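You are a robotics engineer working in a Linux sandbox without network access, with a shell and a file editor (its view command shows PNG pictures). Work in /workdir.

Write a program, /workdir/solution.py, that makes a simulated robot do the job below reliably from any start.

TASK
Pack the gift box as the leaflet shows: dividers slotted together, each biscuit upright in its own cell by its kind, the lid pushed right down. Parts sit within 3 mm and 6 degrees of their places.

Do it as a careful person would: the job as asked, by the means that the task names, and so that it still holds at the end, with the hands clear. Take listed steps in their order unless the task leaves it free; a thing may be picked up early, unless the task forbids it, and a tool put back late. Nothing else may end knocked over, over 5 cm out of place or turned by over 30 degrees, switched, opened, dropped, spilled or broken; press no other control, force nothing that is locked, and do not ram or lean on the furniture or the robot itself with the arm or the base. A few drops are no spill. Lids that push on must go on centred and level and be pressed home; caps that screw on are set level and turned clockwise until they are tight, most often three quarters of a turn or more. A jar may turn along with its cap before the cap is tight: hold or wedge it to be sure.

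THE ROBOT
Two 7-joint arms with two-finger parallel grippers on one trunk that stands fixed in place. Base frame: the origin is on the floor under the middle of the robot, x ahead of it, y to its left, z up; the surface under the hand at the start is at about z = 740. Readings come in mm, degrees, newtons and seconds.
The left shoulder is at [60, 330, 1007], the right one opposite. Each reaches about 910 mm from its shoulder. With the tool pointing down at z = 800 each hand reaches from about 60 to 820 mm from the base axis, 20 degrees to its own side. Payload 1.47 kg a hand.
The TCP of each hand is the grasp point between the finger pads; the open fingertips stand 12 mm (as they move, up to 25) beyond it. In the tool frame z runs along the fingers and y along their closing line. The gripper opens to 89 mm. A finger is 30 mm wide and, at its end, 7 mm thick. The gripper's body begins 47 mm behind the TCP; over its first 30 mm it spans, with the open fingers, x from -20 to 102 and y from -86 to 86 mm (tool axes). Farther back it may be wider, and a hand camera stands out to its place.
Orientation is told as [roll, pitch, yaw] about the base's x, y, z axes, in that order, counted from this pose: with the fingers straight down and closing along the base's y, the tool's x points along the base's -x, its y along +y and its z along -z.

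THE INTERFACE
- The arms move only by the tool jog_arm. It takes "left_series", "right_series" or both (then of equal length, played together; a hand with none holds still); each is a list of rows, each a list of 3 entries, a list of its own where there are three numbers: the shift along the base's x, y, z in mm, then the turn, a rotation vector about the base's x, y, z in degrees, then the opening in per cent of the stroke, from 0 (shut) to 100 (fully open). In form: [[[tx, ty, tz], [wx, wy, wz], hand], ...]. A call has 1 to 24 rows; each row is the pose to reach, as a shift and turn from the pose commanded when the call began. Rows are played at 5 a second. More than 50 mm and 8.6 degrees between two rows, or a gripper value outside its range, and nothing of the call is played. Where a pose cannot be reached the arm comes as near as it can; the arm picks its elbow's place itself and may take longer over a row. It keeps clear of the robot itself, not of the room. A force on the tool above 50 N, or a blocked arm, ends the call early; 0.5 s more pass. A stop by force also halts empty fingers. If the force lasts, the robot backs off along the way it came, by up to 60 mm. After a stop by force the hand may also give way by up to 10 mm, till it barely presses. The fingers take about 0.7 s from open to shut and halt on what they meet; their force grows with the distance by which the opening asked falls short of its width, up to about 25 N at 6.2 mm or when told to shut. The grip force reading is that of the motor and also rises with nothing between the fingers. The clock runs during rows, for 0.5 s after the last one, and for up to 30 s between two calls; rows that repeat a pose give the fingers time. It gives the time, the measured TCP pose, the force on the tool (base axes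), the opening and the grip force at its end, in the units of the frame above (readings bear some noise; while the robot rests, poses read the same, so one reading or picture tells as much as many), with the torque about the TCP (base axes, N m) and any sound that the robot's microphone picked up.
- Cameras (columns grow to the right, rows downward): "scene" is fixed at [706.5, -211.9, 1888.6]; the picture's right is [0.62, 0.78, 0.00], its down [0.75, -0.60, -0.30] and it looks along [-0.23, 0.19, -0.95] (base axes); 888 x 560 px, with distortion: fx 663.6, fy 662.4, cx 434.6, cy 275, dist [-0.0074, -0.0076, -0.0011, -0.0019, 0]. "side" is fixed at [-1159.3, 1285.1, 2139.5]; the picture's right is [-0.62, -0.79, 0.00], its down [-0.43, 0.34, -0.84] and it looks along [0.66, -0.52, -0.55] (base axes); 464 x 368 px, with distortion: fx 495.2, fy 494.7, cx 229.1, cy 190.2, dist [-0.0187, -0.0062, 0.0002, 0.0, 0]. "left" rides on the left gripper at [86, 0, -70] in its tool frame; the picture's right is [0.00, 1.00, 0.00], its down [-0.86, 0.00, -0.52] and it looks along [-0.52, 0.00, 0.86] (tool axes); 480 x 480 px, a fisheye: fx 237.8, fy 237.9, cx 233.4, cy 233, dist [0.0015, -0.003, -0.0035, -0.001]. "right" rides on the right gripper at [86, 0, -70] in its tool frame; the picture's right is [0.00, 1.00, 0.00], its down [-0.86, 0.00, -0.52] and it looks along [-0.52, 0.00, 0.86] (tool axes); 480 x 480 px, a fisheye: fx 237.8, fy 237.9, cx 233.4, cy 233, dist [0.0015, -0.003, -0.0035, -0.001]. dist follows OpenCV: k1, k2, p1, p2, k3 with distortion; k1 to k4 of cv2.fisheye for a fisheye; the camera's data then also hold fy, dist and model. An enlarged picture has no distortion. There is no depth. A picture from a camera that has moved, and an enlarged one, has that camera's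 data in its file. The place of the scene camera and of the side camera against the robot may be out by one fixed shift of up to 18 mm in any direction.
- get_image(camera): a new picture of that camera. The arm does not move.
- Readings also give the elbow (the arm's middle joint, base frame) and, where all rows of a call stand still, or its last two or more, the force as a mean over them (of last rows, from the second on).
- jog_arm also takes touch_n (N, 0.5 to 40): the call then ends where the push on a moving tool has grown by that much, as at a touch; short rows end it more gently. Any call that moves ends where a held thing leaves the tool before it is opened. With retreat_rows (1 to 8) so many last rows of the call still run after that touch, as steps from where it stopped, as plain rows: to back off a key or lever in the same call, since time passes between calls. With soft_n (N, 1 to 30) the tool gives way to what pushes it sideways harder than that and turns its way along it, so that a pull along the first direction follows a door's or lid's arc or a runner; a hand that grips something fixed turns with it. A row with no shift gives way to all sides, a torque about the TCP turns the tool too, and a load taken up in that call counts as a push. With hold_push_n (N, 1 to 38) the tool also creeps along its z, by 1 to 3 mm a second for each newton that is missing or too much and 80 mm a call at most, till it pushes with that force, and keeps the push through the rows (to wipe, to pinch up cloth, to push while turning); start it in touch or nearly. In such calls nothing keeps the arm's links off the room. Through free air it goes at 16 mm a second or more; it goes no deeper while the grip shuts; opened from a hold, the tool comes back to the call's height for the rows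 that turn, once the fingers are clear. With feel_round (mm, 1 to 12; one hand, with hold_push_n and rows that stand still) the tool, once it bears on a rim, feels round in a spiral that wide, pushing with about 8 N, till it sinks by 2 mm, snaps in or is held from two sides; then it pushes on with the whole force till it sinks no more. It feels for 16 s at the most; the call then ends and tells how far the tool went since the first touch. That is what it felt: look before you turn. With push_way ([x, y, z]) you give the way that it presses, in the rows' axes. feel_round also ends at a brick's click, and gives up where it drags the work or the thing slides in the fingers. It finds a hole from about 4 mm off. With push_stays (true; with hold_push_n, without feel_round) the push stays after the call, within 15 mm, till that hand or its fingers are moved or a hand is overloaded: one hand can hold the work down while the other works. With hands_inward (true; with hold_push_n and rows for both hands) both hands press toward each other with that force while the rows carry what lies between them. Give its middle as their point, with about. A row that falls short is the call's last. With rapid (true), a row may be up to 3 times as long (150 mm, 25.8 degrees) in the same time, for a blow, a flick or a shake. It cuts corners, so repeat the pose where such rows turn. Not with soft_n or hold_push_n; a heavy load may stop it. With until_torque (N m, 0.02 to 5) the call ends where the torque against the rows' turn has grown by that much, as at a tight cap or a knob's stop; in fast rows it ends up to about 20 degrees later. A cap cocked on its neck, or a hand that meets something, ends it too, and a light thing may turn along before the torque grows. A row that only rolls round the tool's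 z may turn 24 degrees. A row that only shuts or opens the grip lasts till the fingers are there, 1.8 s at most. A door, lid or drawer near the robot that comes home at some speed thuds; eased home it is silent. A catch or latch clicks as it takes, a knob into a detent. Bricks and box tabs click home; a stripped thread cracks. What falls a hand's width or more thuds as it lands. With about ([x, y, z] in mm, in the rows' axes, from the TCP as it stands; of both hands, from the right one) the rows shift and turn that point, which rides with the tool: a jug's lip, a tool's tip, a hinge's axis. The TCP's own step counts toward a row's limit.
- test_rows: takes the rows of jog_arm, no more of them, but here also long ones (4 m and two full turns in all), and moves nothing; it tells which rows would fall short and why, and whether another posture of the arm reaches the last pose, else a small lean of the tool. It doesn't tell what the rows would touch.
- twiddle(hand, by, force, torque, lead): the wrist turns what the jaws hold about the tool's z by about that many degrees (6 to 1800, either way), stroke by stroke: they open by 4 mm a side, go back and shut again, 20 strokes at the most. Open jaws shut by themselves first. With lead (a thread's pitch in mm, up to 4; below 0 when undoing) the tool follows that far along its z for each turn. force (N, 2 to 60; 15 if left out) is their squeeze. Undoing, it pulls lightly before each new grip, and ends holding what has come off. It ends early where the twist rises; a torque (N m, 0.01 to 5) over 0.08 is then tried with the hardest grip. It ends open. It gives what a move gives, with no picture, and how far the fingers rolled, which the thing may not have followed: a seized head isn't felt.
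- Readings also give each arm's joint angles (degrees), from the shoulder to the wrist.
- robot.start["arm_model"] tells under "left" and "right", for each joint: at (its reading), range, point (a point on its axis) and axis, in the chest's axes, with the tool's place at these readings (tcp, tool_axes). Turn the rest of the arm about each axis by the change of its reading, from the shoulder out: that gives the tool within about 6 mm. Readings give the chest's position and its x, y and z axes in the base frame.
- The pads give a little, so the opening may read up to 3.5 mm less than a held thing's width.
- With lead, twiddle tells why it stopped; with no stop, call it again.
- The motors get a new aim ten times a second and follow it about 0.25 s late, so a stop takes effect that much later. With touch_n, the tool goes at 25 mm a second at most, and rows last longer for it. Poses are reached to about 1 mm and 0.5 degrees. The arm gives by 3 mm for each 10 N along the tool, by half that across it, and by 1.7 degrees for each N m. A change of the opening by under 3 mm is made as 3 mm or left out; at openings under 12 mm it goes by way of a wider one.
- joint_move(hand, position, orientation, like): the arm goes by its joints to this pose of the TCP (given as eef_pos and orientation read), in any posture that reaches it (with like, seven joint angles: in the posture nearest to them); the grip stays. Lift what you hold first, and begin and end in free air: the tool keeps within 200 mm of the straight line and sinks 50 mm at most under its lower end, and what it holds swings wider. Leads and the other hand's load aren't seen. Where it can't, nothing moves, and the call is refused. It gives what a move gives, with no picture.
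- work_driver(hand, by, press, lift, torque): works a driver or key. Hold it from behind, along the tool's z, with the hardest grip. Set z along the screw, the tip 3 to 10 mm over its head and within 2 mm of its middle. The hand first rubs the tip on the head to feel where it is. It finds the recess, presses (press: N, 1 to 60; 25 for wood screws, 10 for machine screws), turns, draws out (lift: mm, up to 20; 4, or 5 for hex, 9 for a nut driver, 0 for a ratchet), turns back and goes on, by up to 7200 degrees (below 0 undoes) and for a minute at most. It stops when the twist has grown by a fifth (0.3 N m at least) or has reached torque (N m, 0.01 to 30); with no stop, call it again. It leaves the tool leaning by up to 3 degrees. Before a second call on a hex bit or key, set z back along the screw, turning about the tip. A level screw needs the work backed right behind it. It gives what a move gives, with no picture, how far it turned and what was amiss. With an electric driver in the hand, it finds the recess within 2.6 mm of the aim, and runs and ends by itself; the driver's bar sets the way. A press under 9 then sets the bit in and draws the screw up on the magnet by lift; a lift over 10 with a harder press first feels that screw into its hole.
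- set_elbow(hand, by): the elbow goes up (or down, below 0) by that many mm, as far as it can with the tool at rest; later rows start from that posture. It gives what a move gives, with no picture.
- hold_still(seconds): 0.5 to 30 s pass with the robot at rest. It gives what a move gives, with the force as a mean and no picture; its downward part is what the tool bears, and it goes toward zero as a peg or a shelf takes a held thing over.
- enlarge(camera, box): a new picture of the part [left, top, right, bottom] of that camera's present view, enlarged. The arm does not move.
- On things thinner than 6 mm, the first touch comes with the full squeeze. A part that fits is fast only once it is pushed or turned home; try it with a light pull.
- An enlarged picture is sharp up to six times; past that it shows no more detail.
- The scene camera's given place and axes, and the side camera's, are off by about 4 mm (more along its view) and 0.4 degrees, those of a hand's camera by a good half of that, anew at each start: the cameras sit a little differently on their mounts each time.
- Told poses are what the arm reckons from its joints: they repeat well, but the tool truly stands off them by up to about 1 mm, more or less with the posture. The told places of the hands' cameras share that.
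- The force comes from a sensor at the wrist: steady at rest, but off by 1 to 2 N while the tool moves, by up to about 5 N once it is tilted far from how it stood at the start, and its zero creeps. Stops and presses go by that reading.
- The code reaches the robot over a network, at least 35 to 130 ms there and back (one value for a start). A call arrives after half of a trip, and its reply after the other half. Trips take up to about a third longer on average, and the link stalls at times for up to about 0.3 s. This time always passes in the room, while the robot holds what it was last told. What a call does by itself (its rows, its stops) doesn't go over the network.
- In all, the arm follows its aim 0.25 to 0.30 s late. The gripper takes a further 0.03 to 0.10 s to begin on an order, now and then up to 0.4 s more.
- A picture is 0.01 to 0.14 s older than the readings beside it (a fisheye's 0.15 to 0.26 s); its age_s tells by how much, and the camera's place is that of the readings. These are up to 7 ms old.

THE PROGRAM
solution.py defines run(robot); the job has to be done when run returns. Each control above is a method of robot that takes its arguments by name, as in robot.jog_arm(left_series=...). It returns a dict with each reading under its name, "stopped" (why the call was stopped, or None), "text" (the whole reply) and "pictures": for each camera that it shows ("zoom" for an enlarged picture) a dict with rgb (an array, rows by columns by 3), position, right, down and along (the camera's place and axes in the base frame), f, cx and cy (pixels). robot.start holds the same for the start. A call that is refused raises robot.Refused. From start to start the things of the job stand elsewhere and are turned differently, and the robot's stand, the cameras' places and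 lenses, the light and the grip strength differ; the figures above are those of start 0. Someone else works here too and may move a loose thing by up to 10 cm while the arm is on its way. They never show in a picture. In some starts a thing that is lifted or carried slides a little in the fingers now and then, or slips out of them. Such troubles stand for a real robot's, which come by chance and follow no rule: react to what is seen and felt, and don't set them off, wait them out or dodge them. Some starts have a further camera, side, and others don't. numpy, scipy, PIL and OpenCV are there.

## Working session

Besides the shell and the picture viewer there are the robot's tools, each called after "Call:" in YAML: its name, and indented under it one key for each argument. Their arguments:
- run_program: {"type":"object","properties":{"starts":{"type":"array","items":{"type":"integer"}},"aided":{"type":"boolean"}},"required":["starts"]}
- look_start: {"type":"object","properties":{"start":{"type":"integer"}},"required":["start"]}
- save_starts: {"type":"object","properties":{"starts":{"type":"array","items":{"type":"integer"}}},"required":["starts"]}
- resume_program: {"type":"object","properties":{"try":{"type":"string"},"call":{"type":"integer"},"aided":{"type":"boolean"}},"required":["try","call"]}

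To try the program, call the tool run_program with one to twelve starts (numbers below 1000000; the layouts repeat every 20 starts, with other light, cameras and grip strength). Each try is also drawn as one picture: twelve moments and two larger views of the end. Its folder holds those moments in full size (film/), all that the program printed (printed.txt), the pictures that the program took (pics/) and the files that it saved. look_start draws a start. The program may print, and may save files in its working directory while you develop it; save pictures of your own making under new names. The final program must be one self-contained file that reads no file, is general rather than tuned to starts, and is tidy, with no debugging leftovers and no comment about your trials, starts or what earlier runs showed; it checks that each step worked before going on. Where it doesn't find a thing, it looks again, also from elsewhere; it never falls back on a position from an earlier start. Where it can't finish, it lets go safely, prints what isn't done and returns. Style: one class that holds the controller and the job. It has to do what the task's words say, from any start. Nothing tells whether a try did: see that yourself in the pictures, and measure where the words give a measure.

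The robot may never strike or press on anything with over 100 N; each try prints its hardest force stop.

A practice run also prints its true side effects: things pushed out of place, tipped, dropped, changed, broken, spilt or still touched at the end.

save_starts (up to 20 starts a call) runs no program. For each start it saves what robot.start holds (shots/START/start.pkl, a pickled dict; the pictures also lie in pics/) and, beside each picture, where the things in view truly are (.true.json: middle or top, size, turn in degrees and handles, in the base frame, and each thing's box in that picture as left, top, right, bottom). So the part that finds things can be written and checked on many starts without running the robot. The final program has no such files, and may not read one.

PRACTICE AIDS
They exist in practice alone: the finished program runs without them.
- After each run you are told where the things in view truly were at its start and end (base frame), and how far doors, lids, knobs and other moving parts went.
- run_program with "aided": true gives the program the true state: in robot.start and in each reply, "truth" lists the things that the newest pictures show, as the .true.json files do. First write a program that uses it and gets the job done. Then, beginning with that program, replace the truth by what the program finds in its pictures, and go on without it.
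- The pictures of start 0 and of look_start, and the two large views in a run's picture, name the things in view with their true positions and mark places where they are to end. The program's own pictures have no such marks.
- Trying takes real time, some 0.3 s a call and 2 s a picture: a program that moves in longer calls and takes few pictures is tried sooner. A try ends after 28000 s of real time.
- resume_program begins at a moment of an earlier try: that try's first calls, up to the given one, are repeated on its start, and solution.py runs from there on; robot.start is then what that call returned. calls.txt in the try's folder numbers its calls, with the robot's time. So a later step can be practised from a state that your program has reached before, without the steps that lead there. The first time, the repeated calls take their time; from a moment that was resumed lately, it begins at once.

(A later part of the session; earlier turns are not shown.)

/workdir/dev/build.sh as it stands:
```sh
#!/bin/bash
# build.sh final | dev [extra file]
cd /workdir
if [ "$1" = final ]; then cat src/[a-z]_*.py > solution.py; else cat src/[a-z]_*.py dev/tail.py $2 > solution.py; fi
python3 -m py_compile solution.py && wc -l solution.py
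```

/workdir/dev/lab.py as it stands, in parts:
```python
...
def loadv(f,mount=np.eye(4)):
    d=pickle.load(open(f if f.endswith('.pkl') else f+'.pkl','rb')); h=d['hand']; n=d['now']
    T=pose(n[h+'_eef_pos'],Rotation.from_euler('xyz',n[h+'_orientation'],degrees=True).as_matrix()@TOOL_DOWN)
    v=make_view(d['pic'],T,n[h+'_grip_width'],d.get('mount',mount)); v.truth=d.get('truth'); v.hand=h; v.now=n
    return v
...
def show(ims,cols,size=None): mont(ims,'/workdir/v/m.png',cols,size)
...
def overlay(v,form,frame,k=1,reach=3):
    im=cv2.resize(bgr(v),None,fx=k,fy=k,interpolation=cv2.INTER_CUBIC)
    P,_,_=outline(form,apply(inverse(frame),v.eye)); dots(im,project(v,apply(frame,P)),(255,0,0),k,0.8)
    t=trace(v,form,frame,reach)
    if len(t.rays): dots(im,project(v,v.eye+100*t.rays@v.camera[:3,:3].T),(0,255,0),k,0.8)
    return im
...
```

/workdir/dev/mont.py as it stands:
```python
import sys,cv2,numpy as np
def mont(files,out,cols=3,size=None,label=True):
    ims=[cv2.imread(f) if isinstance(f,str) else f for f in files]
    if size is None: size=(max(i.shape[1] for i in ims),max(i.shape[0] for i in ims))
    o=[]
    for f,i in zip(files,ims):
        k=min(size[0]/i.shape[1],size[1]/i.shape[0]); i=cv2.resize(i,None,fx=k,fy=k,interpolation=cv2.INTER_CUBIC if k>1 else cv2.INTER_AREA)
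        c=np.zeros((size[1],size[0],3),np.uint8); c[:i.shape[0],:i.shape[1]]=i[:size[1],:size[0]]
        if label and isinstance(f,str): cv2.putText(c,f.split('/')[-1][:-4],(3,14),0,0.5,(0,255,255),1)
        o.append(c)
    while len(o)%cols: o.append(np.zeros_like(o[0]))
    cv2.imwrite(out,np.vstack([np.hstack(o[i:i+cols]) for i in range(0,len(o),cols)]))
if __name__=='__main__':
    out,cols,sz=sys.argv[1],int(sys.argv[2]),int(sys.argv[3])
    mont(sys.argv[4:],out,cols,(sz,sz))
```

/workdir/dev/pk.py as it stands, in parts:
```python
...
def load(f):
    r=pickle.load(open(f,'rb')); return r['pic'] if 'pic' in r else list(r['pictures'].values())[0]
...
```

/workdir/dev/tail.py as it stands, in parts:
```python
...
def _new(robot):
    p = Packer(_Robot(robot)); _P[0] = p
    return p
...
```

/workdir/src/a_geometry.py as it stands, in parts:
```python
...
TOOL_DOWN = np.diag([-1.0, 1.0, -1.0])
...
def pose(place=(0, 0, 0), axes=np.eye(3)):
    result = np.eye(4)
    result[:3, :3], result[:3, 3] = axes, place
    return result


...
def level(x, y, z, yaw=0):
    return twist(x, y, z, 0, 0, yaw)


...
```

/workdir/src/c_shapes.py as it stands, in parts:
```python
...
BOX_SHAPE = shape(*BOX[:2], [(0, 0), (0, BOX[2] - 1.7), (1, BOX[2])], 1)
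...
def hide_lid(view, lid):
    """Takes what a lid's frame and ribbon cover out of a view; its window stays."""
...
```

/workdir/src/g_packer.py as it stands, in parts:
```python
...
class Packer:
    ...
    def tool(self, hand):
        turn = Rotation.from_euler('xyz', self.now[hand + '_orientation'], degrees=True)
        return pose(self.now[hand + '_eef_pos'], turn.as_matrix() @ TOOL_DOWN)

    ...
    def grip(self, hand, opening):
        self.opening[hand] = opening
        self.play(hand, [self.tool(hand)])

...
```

```bash
cd /workdir; grep -v "^ *[0-9.]* [<>] \(see_box\|lower\|divider_sits view\)" runs/014_start40/log.txt | sed -n '22,200p' | cut -c1-175 | grep "call [0-9]* right \[\|S153\|S212\|sits" | head -60
```

```text
  59.5   call 33 right [328.5, -252.3, 784.8] [0.3, 0.0, -90.5] F [-0.1, -0.3, 0.6] M [0.05, -0.01, 0.01] w 20.0 
  67.0   fit_shape [v13] S212 T(530.4 57.5 740.0|41.2 t0.0) = T(530.7 57.7 740.0|41.3 t0.0)
  67.0   call 38 right [514.7, 76.7, 778.9] [0.4, 0.0, -138.8] F [0.2, 0.2, 0.8] M [0.07, -0.08, 0.01] w 2.4 stopped in row 16 (right hand): the force on the tool changed by a
  71.5   call 39 right [514.5, 76.7, 778.9] [0.4, -0.1, -138.8] F [-0.3, -0.5, 0.6] M [0.08, -0.06, -0.01] w 2.4 stopped in row 2 (right hand): the force on the tool changed b
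  75.3 > divider_sits v14 204.00 T(513.9 76.9 744.0|-138.7 t0.0)
  75.3 < divider_sits = True
  84.1   call 49 right [296.1, -252.0, 785.2] [0.2, -0.1, -90.7] F [0.2, -0.1, 0.3] M [0.04, 0.03, 0.01] w 20.0 
  92.3   fit_shape [v17] S212 T(530.7 57.7 740.0|41.3 t0.0) = T(531.7 56.6 740.0|41.1 t0.0)
  92.3   call 54 right [547.5, 37.6, 779.4] [0.1, 0.1, -138.7] F [0.2, -0.1, 1.2] M [-0.06, 0.08, 0.02] w 2.4 stopped in row 16 (right hand): the force on the tool changed by 
  96.8   call 55 right [547.5, 37.5, 779.4] [0.1, 0.1, -138.7] F [0.2, 0.1, 1.4] M [-0.1, 0.08, 0.02] w 2.4 stopped in row 2 (right hand): the force on the tool changed by as 
 101.3 > divider_sits v18 204.00 T(548.5 37.4 744.0|-138.9 t0.0)
 101.3 < divider_sits = True
 105.9   fit_shape [v19] S153 T(421.0 -251.7 750.0|90.0 t0.0) = T(420.2 -254.0 750.0|89.3 t0.0)
 108.4   fit_shape [v20] S153 T(420.2 -254.0 750.0|-90.7 t0.0) = T(420.6 -253.4 750.0|-90.4 t0.0)
 109.8   call 65 right [420.5, -253.7, 786.0] [-0.2, -0.1, -90.8] F [0.0, -0.3, 0.4] M [0.05, -0.01, 0.02] w 20.0 
 117.0   fit_shape [v21] S212 T(531.7 56.6 740.0|41.1 t0.0) = T(531.6 57.1 740.0|41.2 t0.0)
 117.0   fit_shape [v21] S153 T(531.5 57.0 797.9|-48.6 t0.1) = T(530.2 58.0 797.9|-48.6 t0.1)
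 117.0   call 70 right [533.6, 56.0, 779.5] [-0.2, 0.0, -48.9] F [0.0, 0.0, 0.4] M [0.0, -0.01, 0.0] w 2.4 stopped in row 16 (right hand): the force on the tool changed by as 
 121.5   call 71 right [533.6, 56.1, 779.5] [-0.1, 0.0, -48.9] F [0.0, -0.1, 0.4] M [0.03, 0.0, 0.01] w 2.4 stopped in row 2 (right hand): the force on the tool changed by as 
 125.2 > divider_sits v22 153.00 T(531.6 57.1 744.0|-48.8 t0.0)
 125.2   fit_shape [v22] S153 T(531.6 57.1 744.0|-48.8 t0.0) = None
 125.2 < divider_sits = False
 129.8   fit_shape [v23] S153 T(389.6 -253.6 750.0|89.2 t0.0) = T(388.9 -253.6 750.0|89.6 t0.0)
 132.3   fit_shape [v24] S153 T(388.9 -253.6 750.0|-90.4 t0.0) = T(389.2 -253.1 750.0|-90.4 t0.0)
 133.6   call 81 right [389.1, -253.3, 785.2] [-0.1, 0.0, -90.6] F [0.0, -0.1, 0.1] M [0.02, -0.01, 0.01] w 20.0 
 141.1   fit_shape [v25] S212 T(531.6 57.1 740.0|41.2 t0.0) = T(532.3 55.6 740.0|41.3 t0.0)
 141.1   fit_shape [v25] S153 T(531.4 57.1 797.5|-48.8 t0.1) = T(530.1 58.0 797.5|-48.8 t0.1)
 141.1   call 86 right [534.4, 55.1, 803.0] [0.1, -0.1, -48.7] F [-0.1, -0.2, 0.3] M [0.04, -0.01, 0.01] w 2.4 stopped in row 11 (right hand): the force on the tool changed by
 146.7   fit_shape [v26] S212 T(532.3 55.6 740.0|41.3 t0.0) = T(532.9 55.2 740.0|41.2 t0.0)
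 146.7   fit_shape [v26] S153 T(532.6 55.5 798.0|-48.7 t0.1) = T(531.6 56.7 798.0|-48.8 t0.1)
 146.7   call 90 right [535.5, 53.2, 803.2] [0.3, -0.1, -48.7] F [-0.1, 0.4, 0.5] M [-0.05, -0.02, 0.01] w 2.4 stopped in row 10 (right hand): the force on the tool changed by
 152.2   fit_shape [v27] S212 T(532.9 55.2 740.0|41.2 t0.0) = T(534.5 53.7 740.0|41.3 t0.0)
 152.2   fit_shape [v27] S153 T(532.1 55.0 797.2|-48.8 t0.4) = None
 152.2   call 94 right [537.7, 52.4, 803.1] [0.2, -0.1, -48.7] F [-0.1, -0.5, 1.1] M [0.05, -0.03, 0.0] w 2.4 stopped in row 11 (right hand): the force on the tool changed by 
 157.7   fit_shape [v28] S212 T(534.5 53.7 740.0|41.3 t0.0) = T(535.8 52.2 740.0|41.3 t0.0)
 157.7   fit_shape [v28] S153 T(534.6 54.0 797.6|-48.8 t0.3) = T(534.9 53.5 797.6|-48.8 t0.3)
 157.7   call 98 right [538.6, 50.6, 803.1] [0.0, -0.1, -48.6] F [0.2, -0.3, 1.1] M [-0.01, 0.0, 0.01] w 2.4 stopped in row 11 (right hand): the force on the tool changed by a
 163.3   fit_shape [v29] S212 T(535.8 52.2 740.0|41.3 t0.0) = T(536.7 50.9 740.0|41.3 t0.0)
 163.3   fit_shape [v29] S153 T(535.3 52.1 797.7|-48.7 t0.1) = None
 163.3   call 102 right [540.0, 49.7, 803.2] [0.1, -0.1, -48.6] F [-0.1, 0.0, 0.8] M [0.02, 0.0, 0.01] w 2.4 stopped in row 11 (right hand): the force on the tool changed by a
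 168.9   fit_shape [v30] S212 T(536.7 50.9 740.0|41.3 t0.0) = T(538.4 49.3 740.0|41.3 t0.0)
 168.9   fit_shape [v30] S153 T(536.8 51.5 797.0|-48.7 t0.1) = T(537.3 51.2 797.0|-48.8 t0.1)
 168.9   call 106 right [540.8, 48.6, 803.0] [-0.3, 0.0, -48.3] F [0.1, 0.0, 0.6] M [-0.04, -0.04, 0.01] w 2.4 stopped in row 10 (right hand): the force on the tool changed by
 174.3   fit_shape [v31] S212 T(538.4 49.3 740.0|41.3 t0.0) = T(539.1 47.9 740.0|41.2 t0.0)
 174.3   fit_shape [v31] S153 T(538.6 48.5 797.4|-48.5 t0.3) = None
 174.3   call 110 right [541.4, 47.7, 803.1] [-0.2, -0.1, -48.7] F [0.0, 0.1, 0.7] M [0.01, 0.0, 0.0] w 2.4 stopped in row 11 (right hand): the force on the tool changed by as
 179.8   fit_shape [v32] S212 T(539.1 47.9 740.0|41.2 t0.0) = T(539.5 47.1 740.0|41.2 t0.0)
 179.8   fit_shape [v32] S153 T(539.4 47.4 798.2|-48.5 t0.3) = None
 179.8   call 114 right [541.7, 46.3, 803.0] [0.0, -0.1, -48.8] F [-0.3, 0.2, 0.6] M [0.04, -0.02, 0.01] w 2.4 stopped in row 11 (right hand): the force on the tool changed by
```

View /workdir/runs/014_start43/film.png

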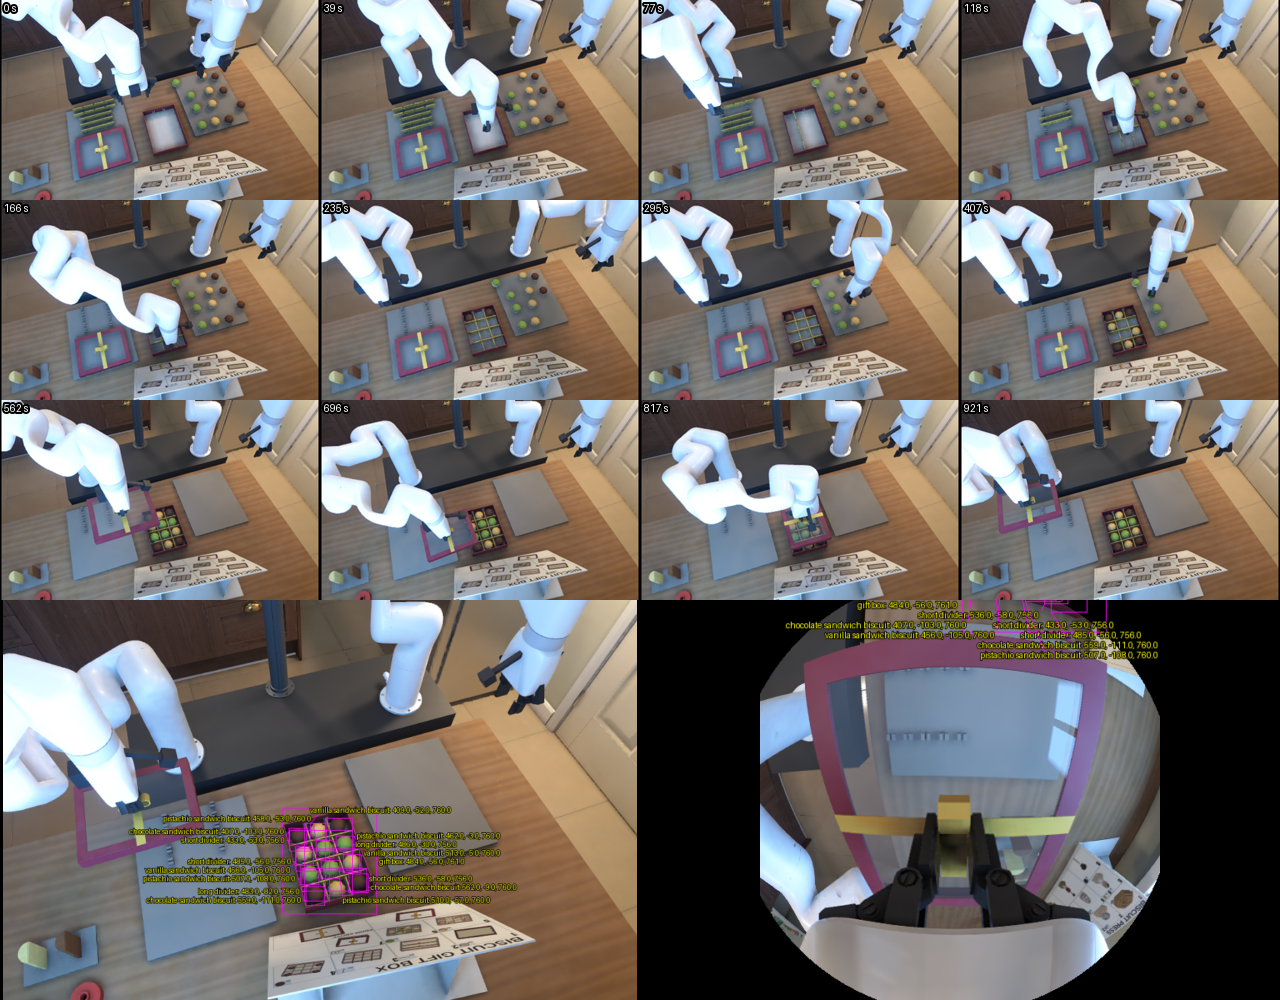

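```bash
cd /workdir; awk '/> pack_biscuits/,/> pack_lid/' runs/014_start43/log.txt | grep "call [0-9]* left \[\|> place_bis\|< measure" | sed 's/stopped in row/STOP/; s/(left hand).*//' | cut -c1-170
```

```text
 179.6 < measure_biscuit = B(chocolate [486.1 348.9 765.5] t0 s0.66)
 181.2   call 116 left [485.8, 348.6, 792.8] [-0.4, 0.0, 109.9] F [-0.1, -0.2, 0.1] M [0.05, -0.01, -0.01] w 58.0 
 185.8 > place_biscuit left chocolate [-0.3 -0.  27.7] [76.50 51]
 190.3   call 123 left [405.0, -104.1, 807.8] [0.2, -0.1, 86.9] F [0.0, -0.3, -0.2] M [0.04, 0.0, -0.01] w 37.6 
 205.7 < measure_biscuit = None
 216.0 < measure_biscuit = B(chocolate [531.5 320.6 765.4] t0 s0.80)
 217.6   call 143 left [531.5, 320.6, 793.0] [0.2, 0.2, 130.0] F [-0.2, -0.2, 0.0] M [0.04, -0.02, -0.01] w 58.0 
 222.8 > place_biscuit left chocolate [-0.  -0.  27.8] [76.50 -51]
 226.7   call 150 left [412.8, -1.9, 807.3] [0.4, 0.1, 177.1] F [-0.1, -0.2, -0.3] M [0.04, -0.01, 0.0] w 38.4 
 242.9 < measure_biscuit = B(chocolate [381.8 305.9 765.7] t0 s0.76)
 244.4   call 162 left [381.9, 305.4, 793.5] [-0.2, 0.3, 120.1] F [-0.2, -0.3, 0.0] M [0.04, -0.04, -0.01] w 58.0 
 249.4 > place_biscuit left chocolate [-0.7 -0.  28.2] [-76.50 51]
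 255.4   call 169 left [558.2, -113.5, 807.4] [0.0, 0.0, 87.0] F [-0.2, -0.3, -0.2] M [0.03, -0.03, -0.01] w 38.4 
 270.8 < measure_biscuit = B(chocolate [286.5 307.4 765.5] t0 s0.76)
 272.4   call 181 left [286.2, 307.3, 792.9] [-0.1, 0.1, 90.1] F [-0.4, -0.2, 0.0] M [0.03, -0.05, 0.0] w 58.0 
 277.5 > place_biscuit left chocolate [-0.2 -0.  27.7] [-76.50 -51]
 281.7   call 188 left [562.5, -10.7, 808.5] [0.3, -0.2, 87.4] F [-0.1, -0.3, -0.3] M [0.04, 0.0, -0.01] w 38.0 
 297.4 < measure_biscuit = B(vanilla [434.5 216.7 766.6] t0 s0.78)
 299.0   call 200 left [434.0, 216.5, 793.9] [0.1, 0.2, 80.1] F [-0.2, -0.3, 0.0] M [0.04, -0.03, 0.0] w 57.5 
 304.0 > place_biscuit left vanilla [-0.5 -0.  27.7] [76.50 0]
 308.5   call 207 left [407.5, -52.2, 794.0] [0.0, 0.1, -2.8] F [-0.2, -0.3, -0.3] M [0.04, -0.04, 0.0] w 37.2 
 325.1 < measure_biscuit = B(vanilla [526.5 186.5 765.9] t0 s0.77)
 326.8   call 219 left [526.2, 186.7, 793.2] [0.0, 0.2, 79.9] F [-0.2, -0.3, -0.2] M [0.03, -0.02, 0.0] w 58.4 
 332.0 > place_biscuit left vanilla [-0.1 -0.  27.5] [-76.50 0]
 336.5   call 226 left [561.2, -60.7, 793.5] [0.3, -0.3, -3.0] F [0.0, -0.3, -0.2] M [0.04, 0.0, 0.0] w 37.6 
 353.1 < measure_biscuit = B(vanilla [360.4 235.3 766.6] t0 s0.77)
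 354.6   call 238 left [360.0, 235.1, 794.0] [-0.2, 0.0, 79.9] F [0.0, -0.2, -0.2] M [0.01, -0.01, -0.01] w 58.4 
 359.8 > place_biscuit left vanilla [-0.3  0.  27.5] [25.50 51]
 363.5   call 245 left [455.6, -106.7, 794.2] [-0.1, -0.2, 86.7] F [-0.2, -0.2, -0.3] M [0.04, -0.01, -0.01] w 35.9 
 381.7 < measure_biscuit = B(vanilla [261.5 246.1 766.4] t0 s0.76)
 383.1   call 257 left [261.9, 246.0, 793.9] [0.2, 0.0, 70.1] F [0.0, -0.3, 0.1] M [0.03, 0.0, 0.0] w 58.0 
 388.2 > place_biscuit left vanilla [ 0.   0.  27.7] [-25.50 -51]
 391.9   call 264 left [511.9, -6.5, 793.8] [-0.2, -0.1, 87.4] F [0.0, -0.4, -0.2] M [0.05, 0.0, -0.01] w 37.2 
 407.4 < measure_biscuit = B(pistachio [356.5 135.  765.6] t0 s0.93)
 408.8   call 276 left [357.0, 134.6, 792.8] [0.0, 0.1, 59.8] F [-0.2, -0.2, 0.1] M [0.02, -0.01, -0.01] w 58.0 
 414.1 > place_biscuit left pistachio [ 0.   0.  27.4] [-25.50 51]
 417.7   call 283 left [507.4, -108.1, 792.8] [0.0, -0.2, 86.9] F [0.0, -0.3, -0.2] M [0.03, -0.01, 0.0] w 38.4 
 444.0 < measure_biscuit = B(pistachio [525.7 119.6 765.6] t0 s0.93)
 445.4   call 301 left [525.7, 120.0, 793.0] [0.0, 0.0, 80.2] F [-0.2, -0.4, 0.1] M [0.04, -0.02, 0.0] w 58.0 
 450.4 > place_biscuit left pistachio [ 0.5 -0.  27.7] [25.50 -51]
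 453.4   call 308 left [462.1, -4.0, 794.0] [0.1, 0.0, 87.1] F [-0.1, -0.3, -0.2] M [0.03, 0.0, 0.0] w 37.6 
 478.2 < measure_biscuit = B(pistachio [432.1 132.2 766. ] t0 s0.93)
 479.5   call 326 left [432.5, 132.0, 793.8] [-0.1, -0.2, 79.8] F [-0.1, -0.3, 0.0] M [0.02, -0.01, -0.01] w 58.0 
 484.6 > place_biscuit left pistachio [-0.1  0.  28.1] [25.50 0]
 487.7   call 333 left [458.7, -54.7, 794.3] [-0.2, -0.1, 87.2] F [-0.1, -0.2, -0.2] M [0.01, 0.0, 0.0] w 38.4 
 512.8 < measure_biscuit = B(pistachio [256.6  92.3 765.3] t0 s0.94)
 514.1   call 351 left [256.7, 92.5, 792.3] [-0.2, 0.2, 59.9] F [0.0, -0.3, 0.0] M [0.03, 0.02, -0.01] w 58.0 
 518.6 > place_biscuit left pistachio [ 0.2  0.  27.5] [-25.50 0]
 522.1   call 358 left [509.3, -58.4, 793.4] [-0.1, -0.1, 87.0] F [0.1, -0.1, -0.3] M [0.01, 0.01, -0.01] w 35.9 
```

```bash
cd /workdir; awk '/> pack_lid/,0' runs/014_start43/log.txt | sed 's/stopped in row/STOP/' | cut -c1-200 | head -48
```

```text
 527.6 > pack_lid
 527.6 > fetch_lid right
 533.4   look v115 call 365 right T(419.7 -356.1 1060.5|-90.3 t0.4) w 39.9
 533.4   fit_shape [v115] S220 T(494.7 -347.4 750.0|87.0 t0.0) = T(493.1 -346.3 749.9|88.7 t0.3)
 533.4   seek_frame v115 = T(493.1 -346.3 749.9|88.7 t0.3)
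 535.4   look v116 call 367 right T(492.1 -406.5 910.7|-91.1 t0.1) w 39.9
 537.0   look v117 call 369 right T(492.4 -346.4 840.5|-91.1 t0.3) w 39.9
 537.0   fit_shape [v116 v117] S220 T(493.1 -346.3 749.9|-91.3 t0.3) = T(493.9 -346.4 750.1|-91.1 t0.2)
 538.2   call 371 right [493.9, -346.2, 800.5] [0.1, 0.0, -91.1] F [0.2, 0.0, 0.0] M [0.0, 0.05, 0.01] w 39.9 
 542.8 < fetch_lid = T(-0.1 0.0 50.4|0.0 t0.1)
 542.8 > put_lid_on right T(-0.1 0.0 50.4|0.0 t0.1)
 542.8   look v118 call 374 right T(494.0 -346.5 857.3|-91.2 t0.1) w 18.1
 542.8   fit_shape [v118] S220 T(494.1 -346.6 806.9|-91.2 t0.1) = T(493.9 -346.9 807.2|-91.2 t0.3)
 546.0   look v119 call 376 right T(483.7 -56.1 902.0|-3.1 t0.2) w 18.1
 546.0 > see_box right v119 T(-0.4 -0.2 50.1|0.0 t0.3)
 546.0   fit_shape [v119] S212 T(484.0 -57.1 740.0|177.0 t0.0) = None
 546.0 > find_box right v119 T(-0.4 -0.2 50.1|0.0 t0.3)
 546.0   seek_frame v119 = None
 549.4   look v120 call 378 right T(480.2 -46.3 1060.8|-89.9 t0.1) w 18.1
 549.4   seek_frame v120 = None
 551.5   look v121 call 380 right T(479.3 -216.6 1060.2|-89.9 t0.2) w 18.1
 551.5   fit_shape [v121] S212 T(484.7 -57.3 740.0|177.0 t0.0) = T(485.3 -57.6 742.5|176.9 t0.0)
 551.5   seek_frame v121 = T(485.3 -57.6 742.5|176.9 t0.0)
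 551.5 < find_box = None
 551.5 < see_box = False
 551.5   look v122 call 381 right T(479.3 -216.6 1060.2|-89.9 t0.2) w 18.1
 551.5   fit_shape [v122] S220 T(479.1 -217.2 1010.1|-89.9 t0.5) = T(479.0 -216.4 1010.3|-89.9 t0.5)
 555.3   look v123 call 383 right T(485.1 -57.9 901.3|176.7 t0.4) w 18.1
 555.3 > see_box right v123 T(0.4 -0.3 49.9|0.0 t0.3)
 555.3   fit_shape [v123] S212 T(485.3 -57.6 740.0|176.9 t0.0) = None
 555.3 > find_box right v123 T(0.4 -0.3 49.9|0.0 t0.3)
 555.3   seek_frame v123 = None
 559.2   look v124 call 385 right T(479.9 -45.9 1061.0|-89.9 t0.1) w 18.1
 559.2   seek_frame v124 = None
 561.7   look v125 call 387 right T(480.0 -215.8 1059.6|-90.1 t0.3) w 18.1
 561.7   fit_shape [v125] S212 T(485.8 -57.5 740.0|177.0 t0.0) = T(485.4 -57.9 742.4|176.9 t0.0)
 561.7   seek_frame v125 = T(485.4 -57.9 742.4|176.9 t0.0)
 561.7 < find_box = None
 561.7 < see_box = False
 561.7   look v126 call 388 right T(480.0 -215.8 1059.6|-90.1 t0.3) w 18.1
 561.7   fit_shape [v126] S220 T(479.9 -215.2 1009.7|-90.1 t0.3) = T(479.8 -216.0 1009.2|-90.1 t0.4)
 565.9   look v127 call 390 right T(485.5 -57.9 902.3|177.0 t0.3) w 18.1
 565.9 > see_box right v127 T(-0.4 -0.4 50.4|0.0 t0.4)
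 565.9   fit_shape [v127] S212 T(485.4 -57.9 740.0|176.9 t0.0) = None
 565.9 > find_box right v127 T(-0.4 -0.4 50.4|0.0 t0.4)
 565.9   seek_frame v127 = None
 570.0   look v128 call 392 right T(480.5 -46.2 1060.8|-90.1 t0.1) w 18.1
 570.0   seek_frame v128 = None
```

```bash
cd /workdir; awk '/> pack_lid/,0' runs/014_start43/log.txt | grep "call [0-9]* right \[\|fetch_lid\|put_lid" | sed 's/stopped in row/STOP/' | cut -c1-260 | head -30; cat runs/014_start43/printed.txt | tail -5; ls runs/014_start43 | grep -v "^v"; sed -n '200,210p' runs/014_start43/calls.txt | cut -c1-200; python3 - <<'E'
import pickle
d=pickle.load(open('/workdir/runs/014_start43/v114.pkl','rb'))
for t in d['truth']: print(t)
E
```

```text
 527.6 > fetch_lid right
 538.2   call 371 right [493.9, -346.2, 800.5] [0.1, 0.0, -91.1] F [0.2, 0.0, 0.0] M [0.0, 0.05, 0.01] w 39.9 
 542.8 < fetch_lid = T(-0.1 0.0 50.4|0.0 t0.1)
 542.8 > put_lid_on right T(-0.1 0.0 50.4|0.0 t0.1)
 604.8 < put_lid_on = False
 604.8 > fetch_lid right
 604.8   call 416 right [480.1, -215.6, 1059.8] [-0.1, 0.2, -90.1] F [0.3, 0.1, 0.1] M [-0.02, 0.05, 0.01] w 39.9  heard: thud
 613.9   call 424 right [481.3, -226.5, 818.6] [0.7, 9.8, -90.2] F [0.5, 0.3, -0.3] M [-0.04, 0.08, 0.03] w 39.9 
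 618.4 < fetch_lid = T(0.7 -0.4 50.3|-0.3 t0.5)
 618.4 > put_lid_on right T(0.7 -0.4 50.3|-0.3 t0.5)
 682.7 < put_lid_on = False
 682.7 > fetch_lid right
 682.7   call 469 right [479.8, -215.5, 1059.6] [0.0, 0.1, -89.8] F [0.4, 0.0, -0.1] M [0.01, 0.08, 0.02] w 39.9  heard: thud
 690.9   call 477 right [479.8, -225.8, 819.4] [0.7, 9.2, -89.7] F [-0.1, 0.4, -0.1] M [-0.06, 0.0, 0.01] w 39.9 
 695.4 < fetch_lid = T(1.1 -0.2 50.8|0.3 t0.1)
 695.4 > put_lid_on right T(1.1 -0.2 50.8|0.3 t0.1)
 756.0 < put_lid_on = False
 756.0 > fetch_lid right
 756.0   call 522 right [480.3, -216.5, 1058.9] [-0.2, 0.0, -89.8] F [0.3, 0.3, -0.2] M [-0.05, 0.06, 0.01] w 39.9  heard: thud
 764.7   call 530 right [480.3, -225.7, 819.2] [0.7, 9.1, -89.4] F [0.1, 0.7, -0.1] M [-0.1, 0.03, 0.03] w 39.9 
 769.1 < fetch_lid = T(0.1 0.1 50.6|0.0 t0.1)
 769.1 > put_lid_on right T(0.1 0.1 50.6|0.0 t0.1)
 836.7 < put_lid_on = False
 836.7 > fetch_lid right
 836.7   call 575 right [479.9, -216.6, 1060.2] [-0.1, -0.1, -89.8] F [0.0, 0.3, -0.2] M [-0.05, 0.02, 0.01] w 39.9  heard: thud
 846.0   call 583 right [479.2, -227.5, 819.0] [0.9, 9.0, -89.3] F [0.2, 0.3, 0.0] M [-0.04, 0.04, 0.03] w 39.9 
 850.5 < fetch_lid = T(-0.4 0.2 51.0|0.1 t0.4)
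 850.5 > put_lid_on right T(-0.4 0.2 51.0|0.1 t0.4)
 916.9 < put_lid_on = False
numpy/_core/_methods.py:144: RuntimeWarning: invalid value encountered in divide
  ret = ret.dtype.type(ret / rcount)
solution.py:484: RuntimeWarning: Mean of empty slice.
  likes[None] = likeness(core, 'cup').mean() * (darker[row, column] < -0.25)
Not done: lid (the lid does not go on).
calls.txt
film
film.png
log.txt
pics
printed.txt
solution.py
200 301.0 s jog_arm
201 302.6 s jog_arm
202 302.7 s get_image
203 304.0 s jog_arm
204 307.1 s jog_arm
205 307.2 s get_image
206 308.5 s jog_arm
207 310.9 s jog_arm
208 312.0 s jog_arm
209 313.8 s jog_arm
210 313.9 s get_image
{'name': 'gift box', 'centre': [484.0, -56.0, 761.0], 'size': [212.0, 161.0, 42.0], 'yaw': -3.0, 'tilt': 0, 'foot_top_z': [740.0, 782.0]}
{'name': 'long divider', 'centre': [486.0, -30.0, 756.0], 'size': [204.0, 3.0, 24.0], 'yaw': -3.0, 'tilt': 0, 'foot_top_z': [744.0, 768.0]}
{'name': 'long divider', 'centre': [483.0, -82.0, 756.0], 'size': [204.0, 3.0, 24.0], 'yaw': -3.0, 'tilt': 0, 'foot_top_z': [744.0, 768.0]}
{'name': 'short divider', 'centre': [536.0, -58.0, 756.0], 'size': [153.0, 3.0, 24.0], 'yaw': -92.0, 'tilt': 0, 'foot_top_z': [744.0, 768.0]}
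{'name': 'short divider', 'centre': [433.0, -53.0, 756.0], 'size': [153.0, 3.0, 24.0], 'yaw': -94.0, 'tilt': 1, 'foot_top_z': [744.0, 768.0]}
{'name': 'short divider', 'centre': [485.0, -56.0, 756.0], 'size': [153.0, 3.0, 24.0], 'yaw': -93.0, 'tilt': 5, 'foot_top_z': [744.0, 768.0]}
{'name': 'chocolate sandwich biscuit', 'centre': [562.0, -9.0, 760.0], 'size': [42.0, 42.0, 32.0], 'yaw': 84.0, 'tilt': 0, 'foot_top_z': [744.0, 776.0]}
{'name': 'vanilla sandwich biscuit', 'centre': [513.0, -5.0, 760.0], 'size': [42.0, 42.0, 32.0], 'yaw': -64.0, 'tilt': 0, 'foot_top_z': [744.0, 776.0]}
{'name': 'pistachio sandwich biscuit', 'centre': [510.0, -57.0, 760.0], 'size': [42.0, 42.0, 32.0], 'yaw': -15.0, 'tilt': 0, 'foot_top_z': [744.0, 776.0]}
{'name': 'chocolate sandwich biscuit', 'centre': [559.0, -111.0, 760.0], 'size': [42.0, 42.0, 32.0], 'yaw': 115.0, 'tilt': 0, 'foot_top_z': [744.0, 776.0]}
{'name': 'vanilla sandwich biscuit', 'centre': [456.0, -105.0, 760.0], 'size': [42.0, 42.0, 32.0], 'yaw': -174.0, 'tilt': 0, 'foot_top_z': [744.0, 776.0]}
{'name': 'pistachio sandwich biscuit', 'centre': [507.0, -108.0, 760.0], 'size': [42.0, 42.0, 32.0], 'yaw': -133.0, 'tilt': 0, 'foot_top_z': [744.0, 776.0]}
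{'name': 'pistachio sandwich biscuit', 'centre': [458.0, -53.0, 760.0], 'size': [42.0, 42.0, 32.0], 'yaw': -128.0, 'tilt': 0, 'foot_top_z': [744.0, 776.0]}
{'name': 'vanilla sandwich biscuit', 'centre': [409.0, -52.0, 760.0], 'size': [42.0, 42.0, 32.0], 'yaw': 162.0, 'tilt': 0, 'foot_top_z': [744.0, 776.0]}
{'name': 'chocolate sandwich biscuit', 'centre': [407.0, -103.0, 760.0], 'size': [42.0, 42.0, 32.0], 'yaw': 46.0, 'tilt': 0, 'foot_top_z': [744.0, 776.0]}
{'name': 'pistachio sandwich biscuit', 'centre': [462.0, -3.0, 760.0], 'size': [42.0, 42.0, 32.0], 'yaw': -125.0, 'tilt': 0, 'foot_top_z': [744.0, 776.0]}
```

```bash
cd /workdir; cat > dev/x_noop.py <<'E'

def run(robot):
    pass
E
dev/build.sh dev dev/x_noop.py; grep -n "look v11[2-5]" runs/014_start43/log.txt
```

```text
1036 solution.py
448: 517.2   look v112 call 353 left T(256.8 92.2 792.8|59.9 t0.4) w 36.8
451: 520.8   look v113 call 356 left T(510.5 -57.4 841.1|87.5 t0.4) w 35.9
457: 527.6   look v114 call 361 left T(509.1 -58.6 900.2|87.0 t0.1) w 46.4
462: 533.4   look v115 call 365 right T(419.7 -356.1 1060.5|-90.3 t0.4) w 39.9
```

Call:
resume_program:
  try: "014_start43"
  call: 361

```text
start 43: the program ran to its end; ended at 528 s after 0 calls; force stops 0; side effects: gift vanilla broken; gift pistachio broken; gift vanilla broken; gift pistachio broken; picture: runs/015_start43/film.png
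truly, at the start (base frame, mm): gift box middle [484.0, -52.0, 761.0], turned -3.0 degrees; long divider middle [252.0, -340.0, 762.0], turned -91.0 degrees; long divider middle [283.0, -341.0, 762.0], turned -91.0 degrees; short divider middle [314.0, -341.0, 762.0], turned -91.0 degrees; short divider middle [345.0, -342.0, 762.0], turned -91.0 degrees; short divider middle [376.0, -342.0, 762.0], turned -91.0 degrees; chocolate sandwich biscuit middle [286.0, 309.0, 766.0], turned 88.0 degrees; vanilla sandwich biscuit middle [261.0, 248.0, 766.0], turned -81.0 degrees; pistachio sandwich biscuit middle [256.0, 94.0, 766.0], turned -38.0 degrees; chocolate sandwich biscuit middle [381.0, 307.0, 766.0], turned 149.0 degrees; vanilla sandwich biscuit middle [361.0, 237.0, 766.0], turned 177.0 degrees; pistachio sandwich biscuit middle [356.0, 136.0, 766.0], turned -157.0 degrees; pistachio sandwich biscuit middle [432.0, 133.0, 766.0], turned -134.0 degrees; vanilla sandwich biscuit middle [435.0, 218.0, 766.0], turned -111.0 degrees; chocolate sandwich biscuit middle [486.0, 350.0, 766.0], turned 73.0 degrees; pistachio sandwich biscuit middle [525.0, 121.0, 766.0], turned -132.0 degrees
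truly, at the end (base frame, mm): gift box middle [484.0, -56.0, 761.0], turned -3.0 degrees; long divider middle [486.0, -30.0, 756.0], turned -3.0 degrees; long divider middle [483.0, -82.0, 756.0], turned -3.0 degrees; short divider middle [536.0, -58.0, 756.0], turned -92.0 degrees; short divider middle [433.0, -53.0, 756.0], turned -94.0 degrees; short divider middle [485.0, -56.0, 756.0], turned -93.0 degrees; chocolate sandwich biscuit middle [562.0, -9.0, 760.0], turned 84.0 degrees; vanilla sandwich biscuit middle [513.0, -5.0, 760.0], turned -64.0 degrees; pistachio sandwich biscuit middle [510.0, -57.0, 760.0], turned -15.0 degrees; chocolate sandwich biscuit middle [559.0, -111.0, 760.0], turned 115.0 degrees; vanilla sandwich biscuit middle [456.0, -105.0, 760.0], turned -174.0 degrees; pistachio sandwich biscuit middle [507.0, -108.0, 760.0], turned -133.0 degrees; pistachio sandwich biscuit middle [458.0, -53.0, 760.0], turned -128.0 degrees; vanilla sandwich biscuit middle [409.0, -52.0, 760.0], turned 162.0 degrees; chocolate sandwich biscuit middle [407.0, -103.0, 760.0], turned 46.0 degrees; pistachio sandwich biscuit middle [462.0, -3.0, 760.0], turned -125.0 degrees
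```

```bash
cd /workdir; python3 - <<'E'
import pickle,re
for l in open('runs/014_start43/log.txt'):
    m=re.search(r'look v(\d+) call (\d+) left',l)
    if m:
        d=pickle.load(open(f'runs/014_start43/v{m[1]}.pkl','rb')); n=d['now']
        if 30<n['left_grip_width']<43: print(m[1],m[2],n['left_eef_pos'],n['left_grip_width'],n['left_gripper_force'],n['left_force'])
E
```

```text
34 118 [485.8, 348.5, 793.2] 38.0 28.0 [-0.3, -0.3, 0.9]
35 121 [406.9, -104.0, 842.5] 37.6 28.3 [-0.2, -0.1, -0.3]
43 145 [531.5, 320.6, 793.2] 38.4 25.7 [-0.3, -0.3, 0.1]
44 148 [410.2, -1.6, 841.8] 38.4 25.7 [-0.3, -0.1, -0.4]
49 164 [381.9, 305.3, 793.9] 38.4 26.0 [-0.2, -0.2, 0.1]
50 167 [559.0, -111.4, 841.5] 38.4 26.0 [-0.3, -0.3, -0.2]
55 183 [286.3, 307.3, 793.2] 38.0 25.5 [-0.3, -0.1, 0.2]
56 186 [563.3, -9.9, 841.3] 38.0 25.6 [-0.5, -0.3, -0.5]
61 202 [434.1, 216.4, 794.3] 37.2 23.6 [-0.3, -0.4, 0.2]
62 205 [407.1, -53.3, 841.8] 37.2 24.0 [-0.2, -0.2, -0.5]
67 221 [526.2, 186.6, 793.4] 37.6 24.7 [-0.1, -0.3, 0.1]
68 224 [560.7, -60.9, 842.5] 37.6 24.9 [-0.1, -0.1, -0.1]
73 240 [360.9, 234.9, 794.1] 35.9 23.3 [-0.2, -0.1, 0.1]
74 243 [457.0, -106.6, 841.1] 35.9 23.9 [-0.1, -0.2, -0.4]
79 259 [261.8, 246.0, 794.1] 37.2 25.0 [-0.2, -0.4, 0.0]
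80 262 [512.1, -7.6, 840.9] 37.2 24.6 [0.0, -0.2, -0.3]
85 278 [357.0, 134.7, 793.0] 38.4 25.9 [0.1, -0.2, 0.0]
86 281 [506.4, -109.3, 842.0] 38.4 25.6 [-0.1, -0.3, -0.2]
94 303 [525.7, 120.1, 793.3] 37.6 24.5 [-0.1, -0.3, 0.3]
95 306 [461.6, -4.1, 841.5] 37.6 24.0 [0.0, -0.4, -0.2]
103 328 [432.5, 132.0, 794.1] 38.4 25.9 [-0.2, -0.2, 0.1]
104 331 [458.6, -56.0, 842.3] 38.4 24.8 [-0.1, -0.2, -0.3]
112 353 [256.8, 92.2, 792.8] 36.8 27.4 [-0.1, -0.2, 0.6]
113 356 [510.5, -57.4, 841.1] 35.9 27.7 [-0.2, -0.3, -0.4]
```

Call:
resume_program:
  try: "014_start43"
  call: 240

```text
start 43: the program ran to its end; ended at 359 s after 0 calls; force stops 0; side effects: gift vanilla broken; gift vanilla is still touched; picture: runs/016_start43/film.png
truly, at the start (base frame, mm): gift box middle [484.0, -52.0, 761.0], turned -3.0 degrees; long divider middle [252.0, -340.0, 762.0], turned -91.0 degrees; long divider middle [283.0, -341.0, 762.0], turned -91.0 degrees; short divider middle [314.0, -341.0, 762.0], turned -91.0 degrees; short divider middle [345.0, -342.0, 762.0], turned -91.0 degrees; short divider middle [376.0, -342.0, 762.0], turned -91.0 degrees; chocolate sandwich biscuit middle [286.0, 309.0, 766.0], turned 88.0 degrees; vanilla sandwich biscuit middle [261.0, 248.0, 766.0], turned -81.0 degrees; pistachio sandwich biscuit middle [256.0, 94.0, 766.0], turned -38.0 degrees; chocolate sandwich biscuit middle [381.0, 307.0, 766.0], turned 149.0 degrees; vanilla sandwich biscuit middle [361.0, 237.0, 766.0], turned 177.0 degrees; pistachio sandwich biscuit middle [356.0, 136.0, 766.0], turned -157.0 degrees; pistachio sandwich biscuit middle [432.0, 133.0, 766.0], turned -134.0 degrees; vanilla sandwich biscuit middle [435.0, 218.0, 766.0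], turned -111.0 degrees; chocolate sandwich biscuit middle [486.0, 350.0, 766.0], turned 73.0 degrees; pistachio sandwich biscuit middle [525.0, 121.0, 766.0], turned -132.0 degrees
truly, at the end (base frame, mm): gift box middle [484.0, -56.0, 761.0], turned -3.0 degrees; long divider middle [486.0, -30.0, 756.0], turned -3.0 degrees; long divider middle [483.0, -82.0, 756.0], turned -3.0 degrees; short divider middle [536.0, -58.0, 756.0], turned -92.0 degrees; short divider middle [433.0, -53.0, 756.0], turned -94.0 degrees; short divider middle [485.0, -56.0, 756.0], turned -93.0 degrees; chocolate sandwich biscuit middle [562.0, -9.0, 760.0], turned 84.0 degrees; vanilla sandwich biscuit middle [261.0, 248.0, 766.0], turned -81.0 degrees; pistachio sandwich biscuit middle [256.0, 94.0, 766.0], turned -38.0 degrees; chocolate sandwich biscuit middle [559.0, -111.0, 760.0], turned 115.0 degrees; vanilla sandwich biscuit middle [361.0, 237.0, 766.0], turned 177.0 degrees; pistachio sandwich biscuit middle [356.0, 136.0, 766.0], turned -157.0 degrees; pistachio sandwich biscuit middle [432.0, 133.0, 766.0], turned -134.0 degrees; vanilla sandwich biscuit middle [409.0, -52.0, 760.0], turned 162.0 degrees; chocolate sandwich biscuit middle [407.0, -103.0, 760.0], turned 46.0 degrees; pistachio sandwich biscuit middle [525.0, 121.0, 766.0], turned -132.0 degrees
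```

Call:
resume_program:
  try: "014_start43"
  call: 238

```text
start 43: the program ran to its end; ended at 357 s after 0 calls; force stops 0; side effects: none; picture: runs/017_start43/film.png
truly, at the start (base frame, mm): gift box middle [484.0, -52.0, 761.0], turned -3.0 degrees; long divider middle [252.0, -340.0, 762.0], turned -91.0 degrees; long divider middle [283.0, -341.0, 762.0], turned -91.0 degrees; short divider middle [314.0, -341.0, 762.0], turned -91.0 degrees; short divider middle [345.0, -342.0, 762.0], turned -91.0 degrees; short divider middle [376.0, -342.0, 762.0], turned -91.0 degrees; chocolate sandwich biscuit middle [286.0, 309.0, 766.0], turned 88.0 degrees; vanilla sandwich biscuit middle [261.0, 248.0, 766.0], turned -81.0 degrees; pistachio sandwich biscuit middle [256.0, 94.0, 766.0], turned -38.0 degrees; chocolate sandwich biscuit middle [381.0, 307.0, 766.0], turned 149.0 degrees; vanilla sandwich biscuit middle [361.0, 237.0, 766.0], turned 177.0 degrees; pistachio sandwich biscuit middle [356.0, 136.0, 766.0], turned -157.0 degrees; pistachio sandwich biscuit middle [432.0, 133.0, 766.0], turned -134.0 degrees; vanilla sandwich biscuit middle [435.0, 218.0, 766.0], turned -111.0 degrees; chocolate sandwich biscuit middle [486.0, 350.0, 766.0], turned 73.0 degrees; pistachio sandwich biscuit middle [525.0, 121.0, 766.0], turned -132.0 degrees
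truly, at the end (base frame, mm): gift box middle [484.0, -56.0, 761.0], turned -3.0 degrees; long divider middle [486.0, -30.0, 756.0], turned -3.0 degrees; long divider middle [483.0, -82.0, 756.0], turned -3.0 degrees; short divider middle [536.0, -58.0, 756.0], turned -92.0 degrees; short divider middle [433.0, -53.0, 756.0], turned -94.0 degrees; short divider middle [485.0, -56.0, 756.0], turned -93.0 degrees; chocolate sandwich biscuit middle [562.0, -9.0, 760.0], turned 84.0 degrees; vanilla sandwich biscuit middle [261.0, 248.0, 766.0], turned -81.0 degrees; pistachio sandwich biscuit middle [256.0, 94.0, 766.0], turned -38.0 degrees; chocolate sandwich biscuit middle [559.0, -111.0, 760.0], turned 115.0 degrees; vanilla sandwich biscuit middle [361.0, 237.0, 766.0], turned 177.0 degrees; pistachio sandwich biscuit middle [356.0, 136.0, 766.0], turned -157.0 degrees; pistachio sandwich biscuit middle [432.0, 133.0, 766.0], turned -134.0 degrees; vanilla sandwich biscuit middle [409.0, -52.0, 760.0], turned 162.0 degrees; chocolate sandwich biscuit middle [407.0, -103.0, 760.0], turned 46.0 degrees; pistachio sandwich biscuit middle [525.0, 121.0, 766.0], turned -132.0 degrees
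```

```bash
cd /workdir; cat > dev/x_grip.py <<'E'

def run(robot):
    p=_new(robot)
    h='left'
    for seq in ([46,43,40,37,46],[45,42,39,46],[44,41,38,46]):
      for o in seq:
        p.grip(h,o); n=p.now
        a=(n[h+'_grip_width'],n[h+'_gripper_force'])
        n=robot.hold_still(seconds=1)
        print(o,a,n[h+'_grip_width'],n[h+'_gripper_force'],n[h+'_force'])
    print(p.now['text'])
E
dev/build.sh dev dev/x_grip.py
```

```text
1044 solution.py
```

Call:
resume_program:
  try: "014_start43"
  call: 238

```text
start 43: the program ran to its end; ended at 393 s after 26 calls; force stops 0; side effects: none; picture: runs/018_start43/film.png
truly, at the start (base frame, mm): gift box middle [484.0, -52.0, 761.0], turned -3.0 degrees; long divider middle [252.0, -340.0, 762.0], turned -91.0 degrees; long divider middle [283.0, -341.0, 762.0], turned -91.0 degrees; short divider middle [314.0, -341.0, 762.0], turned -91.0 degrees; short divider middle [345.0, -342.0, 762.0], turned -91.0 degrees; short divider middle [376.0, -342.0, 762.0], turned -91.0 degrees; chocolate sandwich biscuit middle [286.0, 309.0, 766.0], turned 88.0 degrees; vanilla sandwich biscuit middle [261.0, 248.0, 766.0], turned -81.0 degrees; pistachio sandwich biscuit middle [256.0, 94.0, 766.0], turned -38.0 degrees; chocolate sandwich biscuit middle [381.0, 307.0, 766.0], turned 149.0 degrees; vanilla sandwich biscuit middle [361.0, 237.0, 766.0], turned 177.0 degrees; pistachio sandwich biscuit middle [356.0, 136.0, 766.0], turned -157.0 degrees; pistachio sandwich biscuit middle [432.0, 133.0, 766.0], turned -134.0 degrees; vanilla sandwich biscuit middle [435.0, 218.0, 766.0], turned -111.0 degrees; chocolate sandwich biscuit middle [486.0, 350.0, 766.0], turned 73.0 degrees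; pistachio sandwich biscuit middle [525.0, 121.0, 766.0], turned -132.0 degrees
truly, at the end (base frame, mm): gift box middle [484.0, -56.0, 761.0], turned -3.0 degrees; long divider middle [486.0, -30.0, 756.0], turned -3.0 degrees; long divider middle [483.0, -82.0, 756.0], turned -3.0 degrees; short divider middle [536.0, -58.0, 756.0], turned -92.0 degrees; short divider middle [433.0, -53.0, 756.0], turned -94.0 degrees; short divider middle [485.0, -56.0, 756.0], turned -93.0 degrees; chocolate sandwich biscuit middle [562.0, -9.0, 760.0], turned 84.0 degrees; vanilla sandwich biscuit middle [261.0, 248.0, 766.0], turned -81.0 degrees; pistachio sandwich biscuit middle [256.0, 94.0, 766.0], turned -38.0 degrees; chocolate sandwich biscuit middle [559.0, -111.0, 760.0], turned 115.0 degrees; vanilla sandwich biscuit middle [361.0, 237.0, 766.0], turned 177.0 degrees; pistachio sandwich biscuit middle [356.0, 136.0, 766.0], turned -157.0 degrees; pistachio sandwich biscuit middle [432.0, 133.0, 766.0], turned -134.0 degrees; vanilla sandwich biscuit middle [409.0, -52.0, 760.0], turned 162.0 degrees; chocolate sandwich biscuit middle [407.0, -103.0, 760.0], turned 46.0 degrees; pistachio sandwich biscuit middle [525.0, 121.0, 766.0], turned -132.0 degrees
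46 (46.4, 0.1) 46.4 0.1 [-0.2, -0.2, -0.1]
43 (43.7, 0.0) 43.7 0.1 [-0.2, -0.1, 0.0]
40 (40.3, 2.0) 40.3 2.3 [-0.1, -0.3, 0.0]
37 (39.9, 10.6) 39.9 10.4 [-0.1, -0.1, 0.2]
46 (46.0, 0.1) 46.0 0.0 [-0.2, -0.1, -0.1]
45 (46.0, 0.1) 46.0 0.0 [-0.1, -0.2, -0.1]
42 (42.0, 0.0) 42.0 0.1 [-0.1, -0.3, 0.0]
39 (40.3, 2.9) 40.3 3.2 [-0.1, -0.2, 0.1]
46 (46.0, 0.1) 46.0 0.1 [-0.1, -0.2, 0.0]
44 (42.8, 0.0) 42.8 0.1 [-0.1, -0.3, 0.0]
41 (40.3, 0.8) 40.3 0.9 [-0.1, -0.2, 0.1]
38 (39.9, 5.9) 39.9 6.0 [-0.1, -0.2, 0.3]
46 (46.4, 0.1) 46.4 0.1 [-0.1, -0.3, 0.1]
time: 391.3
left_eef_pos: [360.2, 235.1, 794.1]
left_orientation: [-0.2, 0.0, 79.9]
left_force: [0.0, -0.3, 0.0]
left_mean force: [-0.09, -0.28, 0.03]
left_moment: [0.02, 0.0, 0.0]
left_grip_width: 46.4
left_gripper_force: 0.1
left_joint angles: [53.6, -11.1, -38.9, 160.1, -14.4, 29.1, -72.2]
left_elbow: [76.9, 363.0, 1301.9]
right_eef_pos: [360.3, -400.1, 1020.3]
right_orientation: [-0.1, -0.1, -89.9]
right_force: [0.0, 0.2, 0.1]
right_mean force: [0.05, 0.27, 0.12]
right_moment: [-0.04, 0.01, 0.01]
right_grip_width: 16.0
right_gripper_force: 0.2
right_joint angles: [58.8, -59.5, -46.7, 135.0, -38.9, 93.5, -62.3]
right_elbow: [-28.1, -550.0, 1186.9]
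left joints allow a turn about the tool's z of: [140.0, -260.0]
chest position: [-0.1, -0.2, 1007.1]
chest axes: [[1.0, 0.0, 0.0], [0.0, 1.0, 0.0], [0.0, 0.0, 1.0]]
```

```bash
cd /workdir/dev; cat > t5.py <<'E'
from lab import *
r='/workdir/runs/014_start43/'
ims=[]
held=pose((-0.4,-0.2,50.1),TOOL_DOWN)
for n in (119,121):
    v=loadv(r+f'v{n}'); hide_lid(v,v.tool@held)
    im=overlay(v,BOX_SHAPE,level(484,-57,740,177),2,8)
    m=cv2.resize(v.free,None,fx=2,fy=2)[...,None]
    ims.append(np.uint8(im*(0.6+0.4*m)))
show(ims,2,(760,760))
E
python3 t5.py
```

```text
(no output)
```

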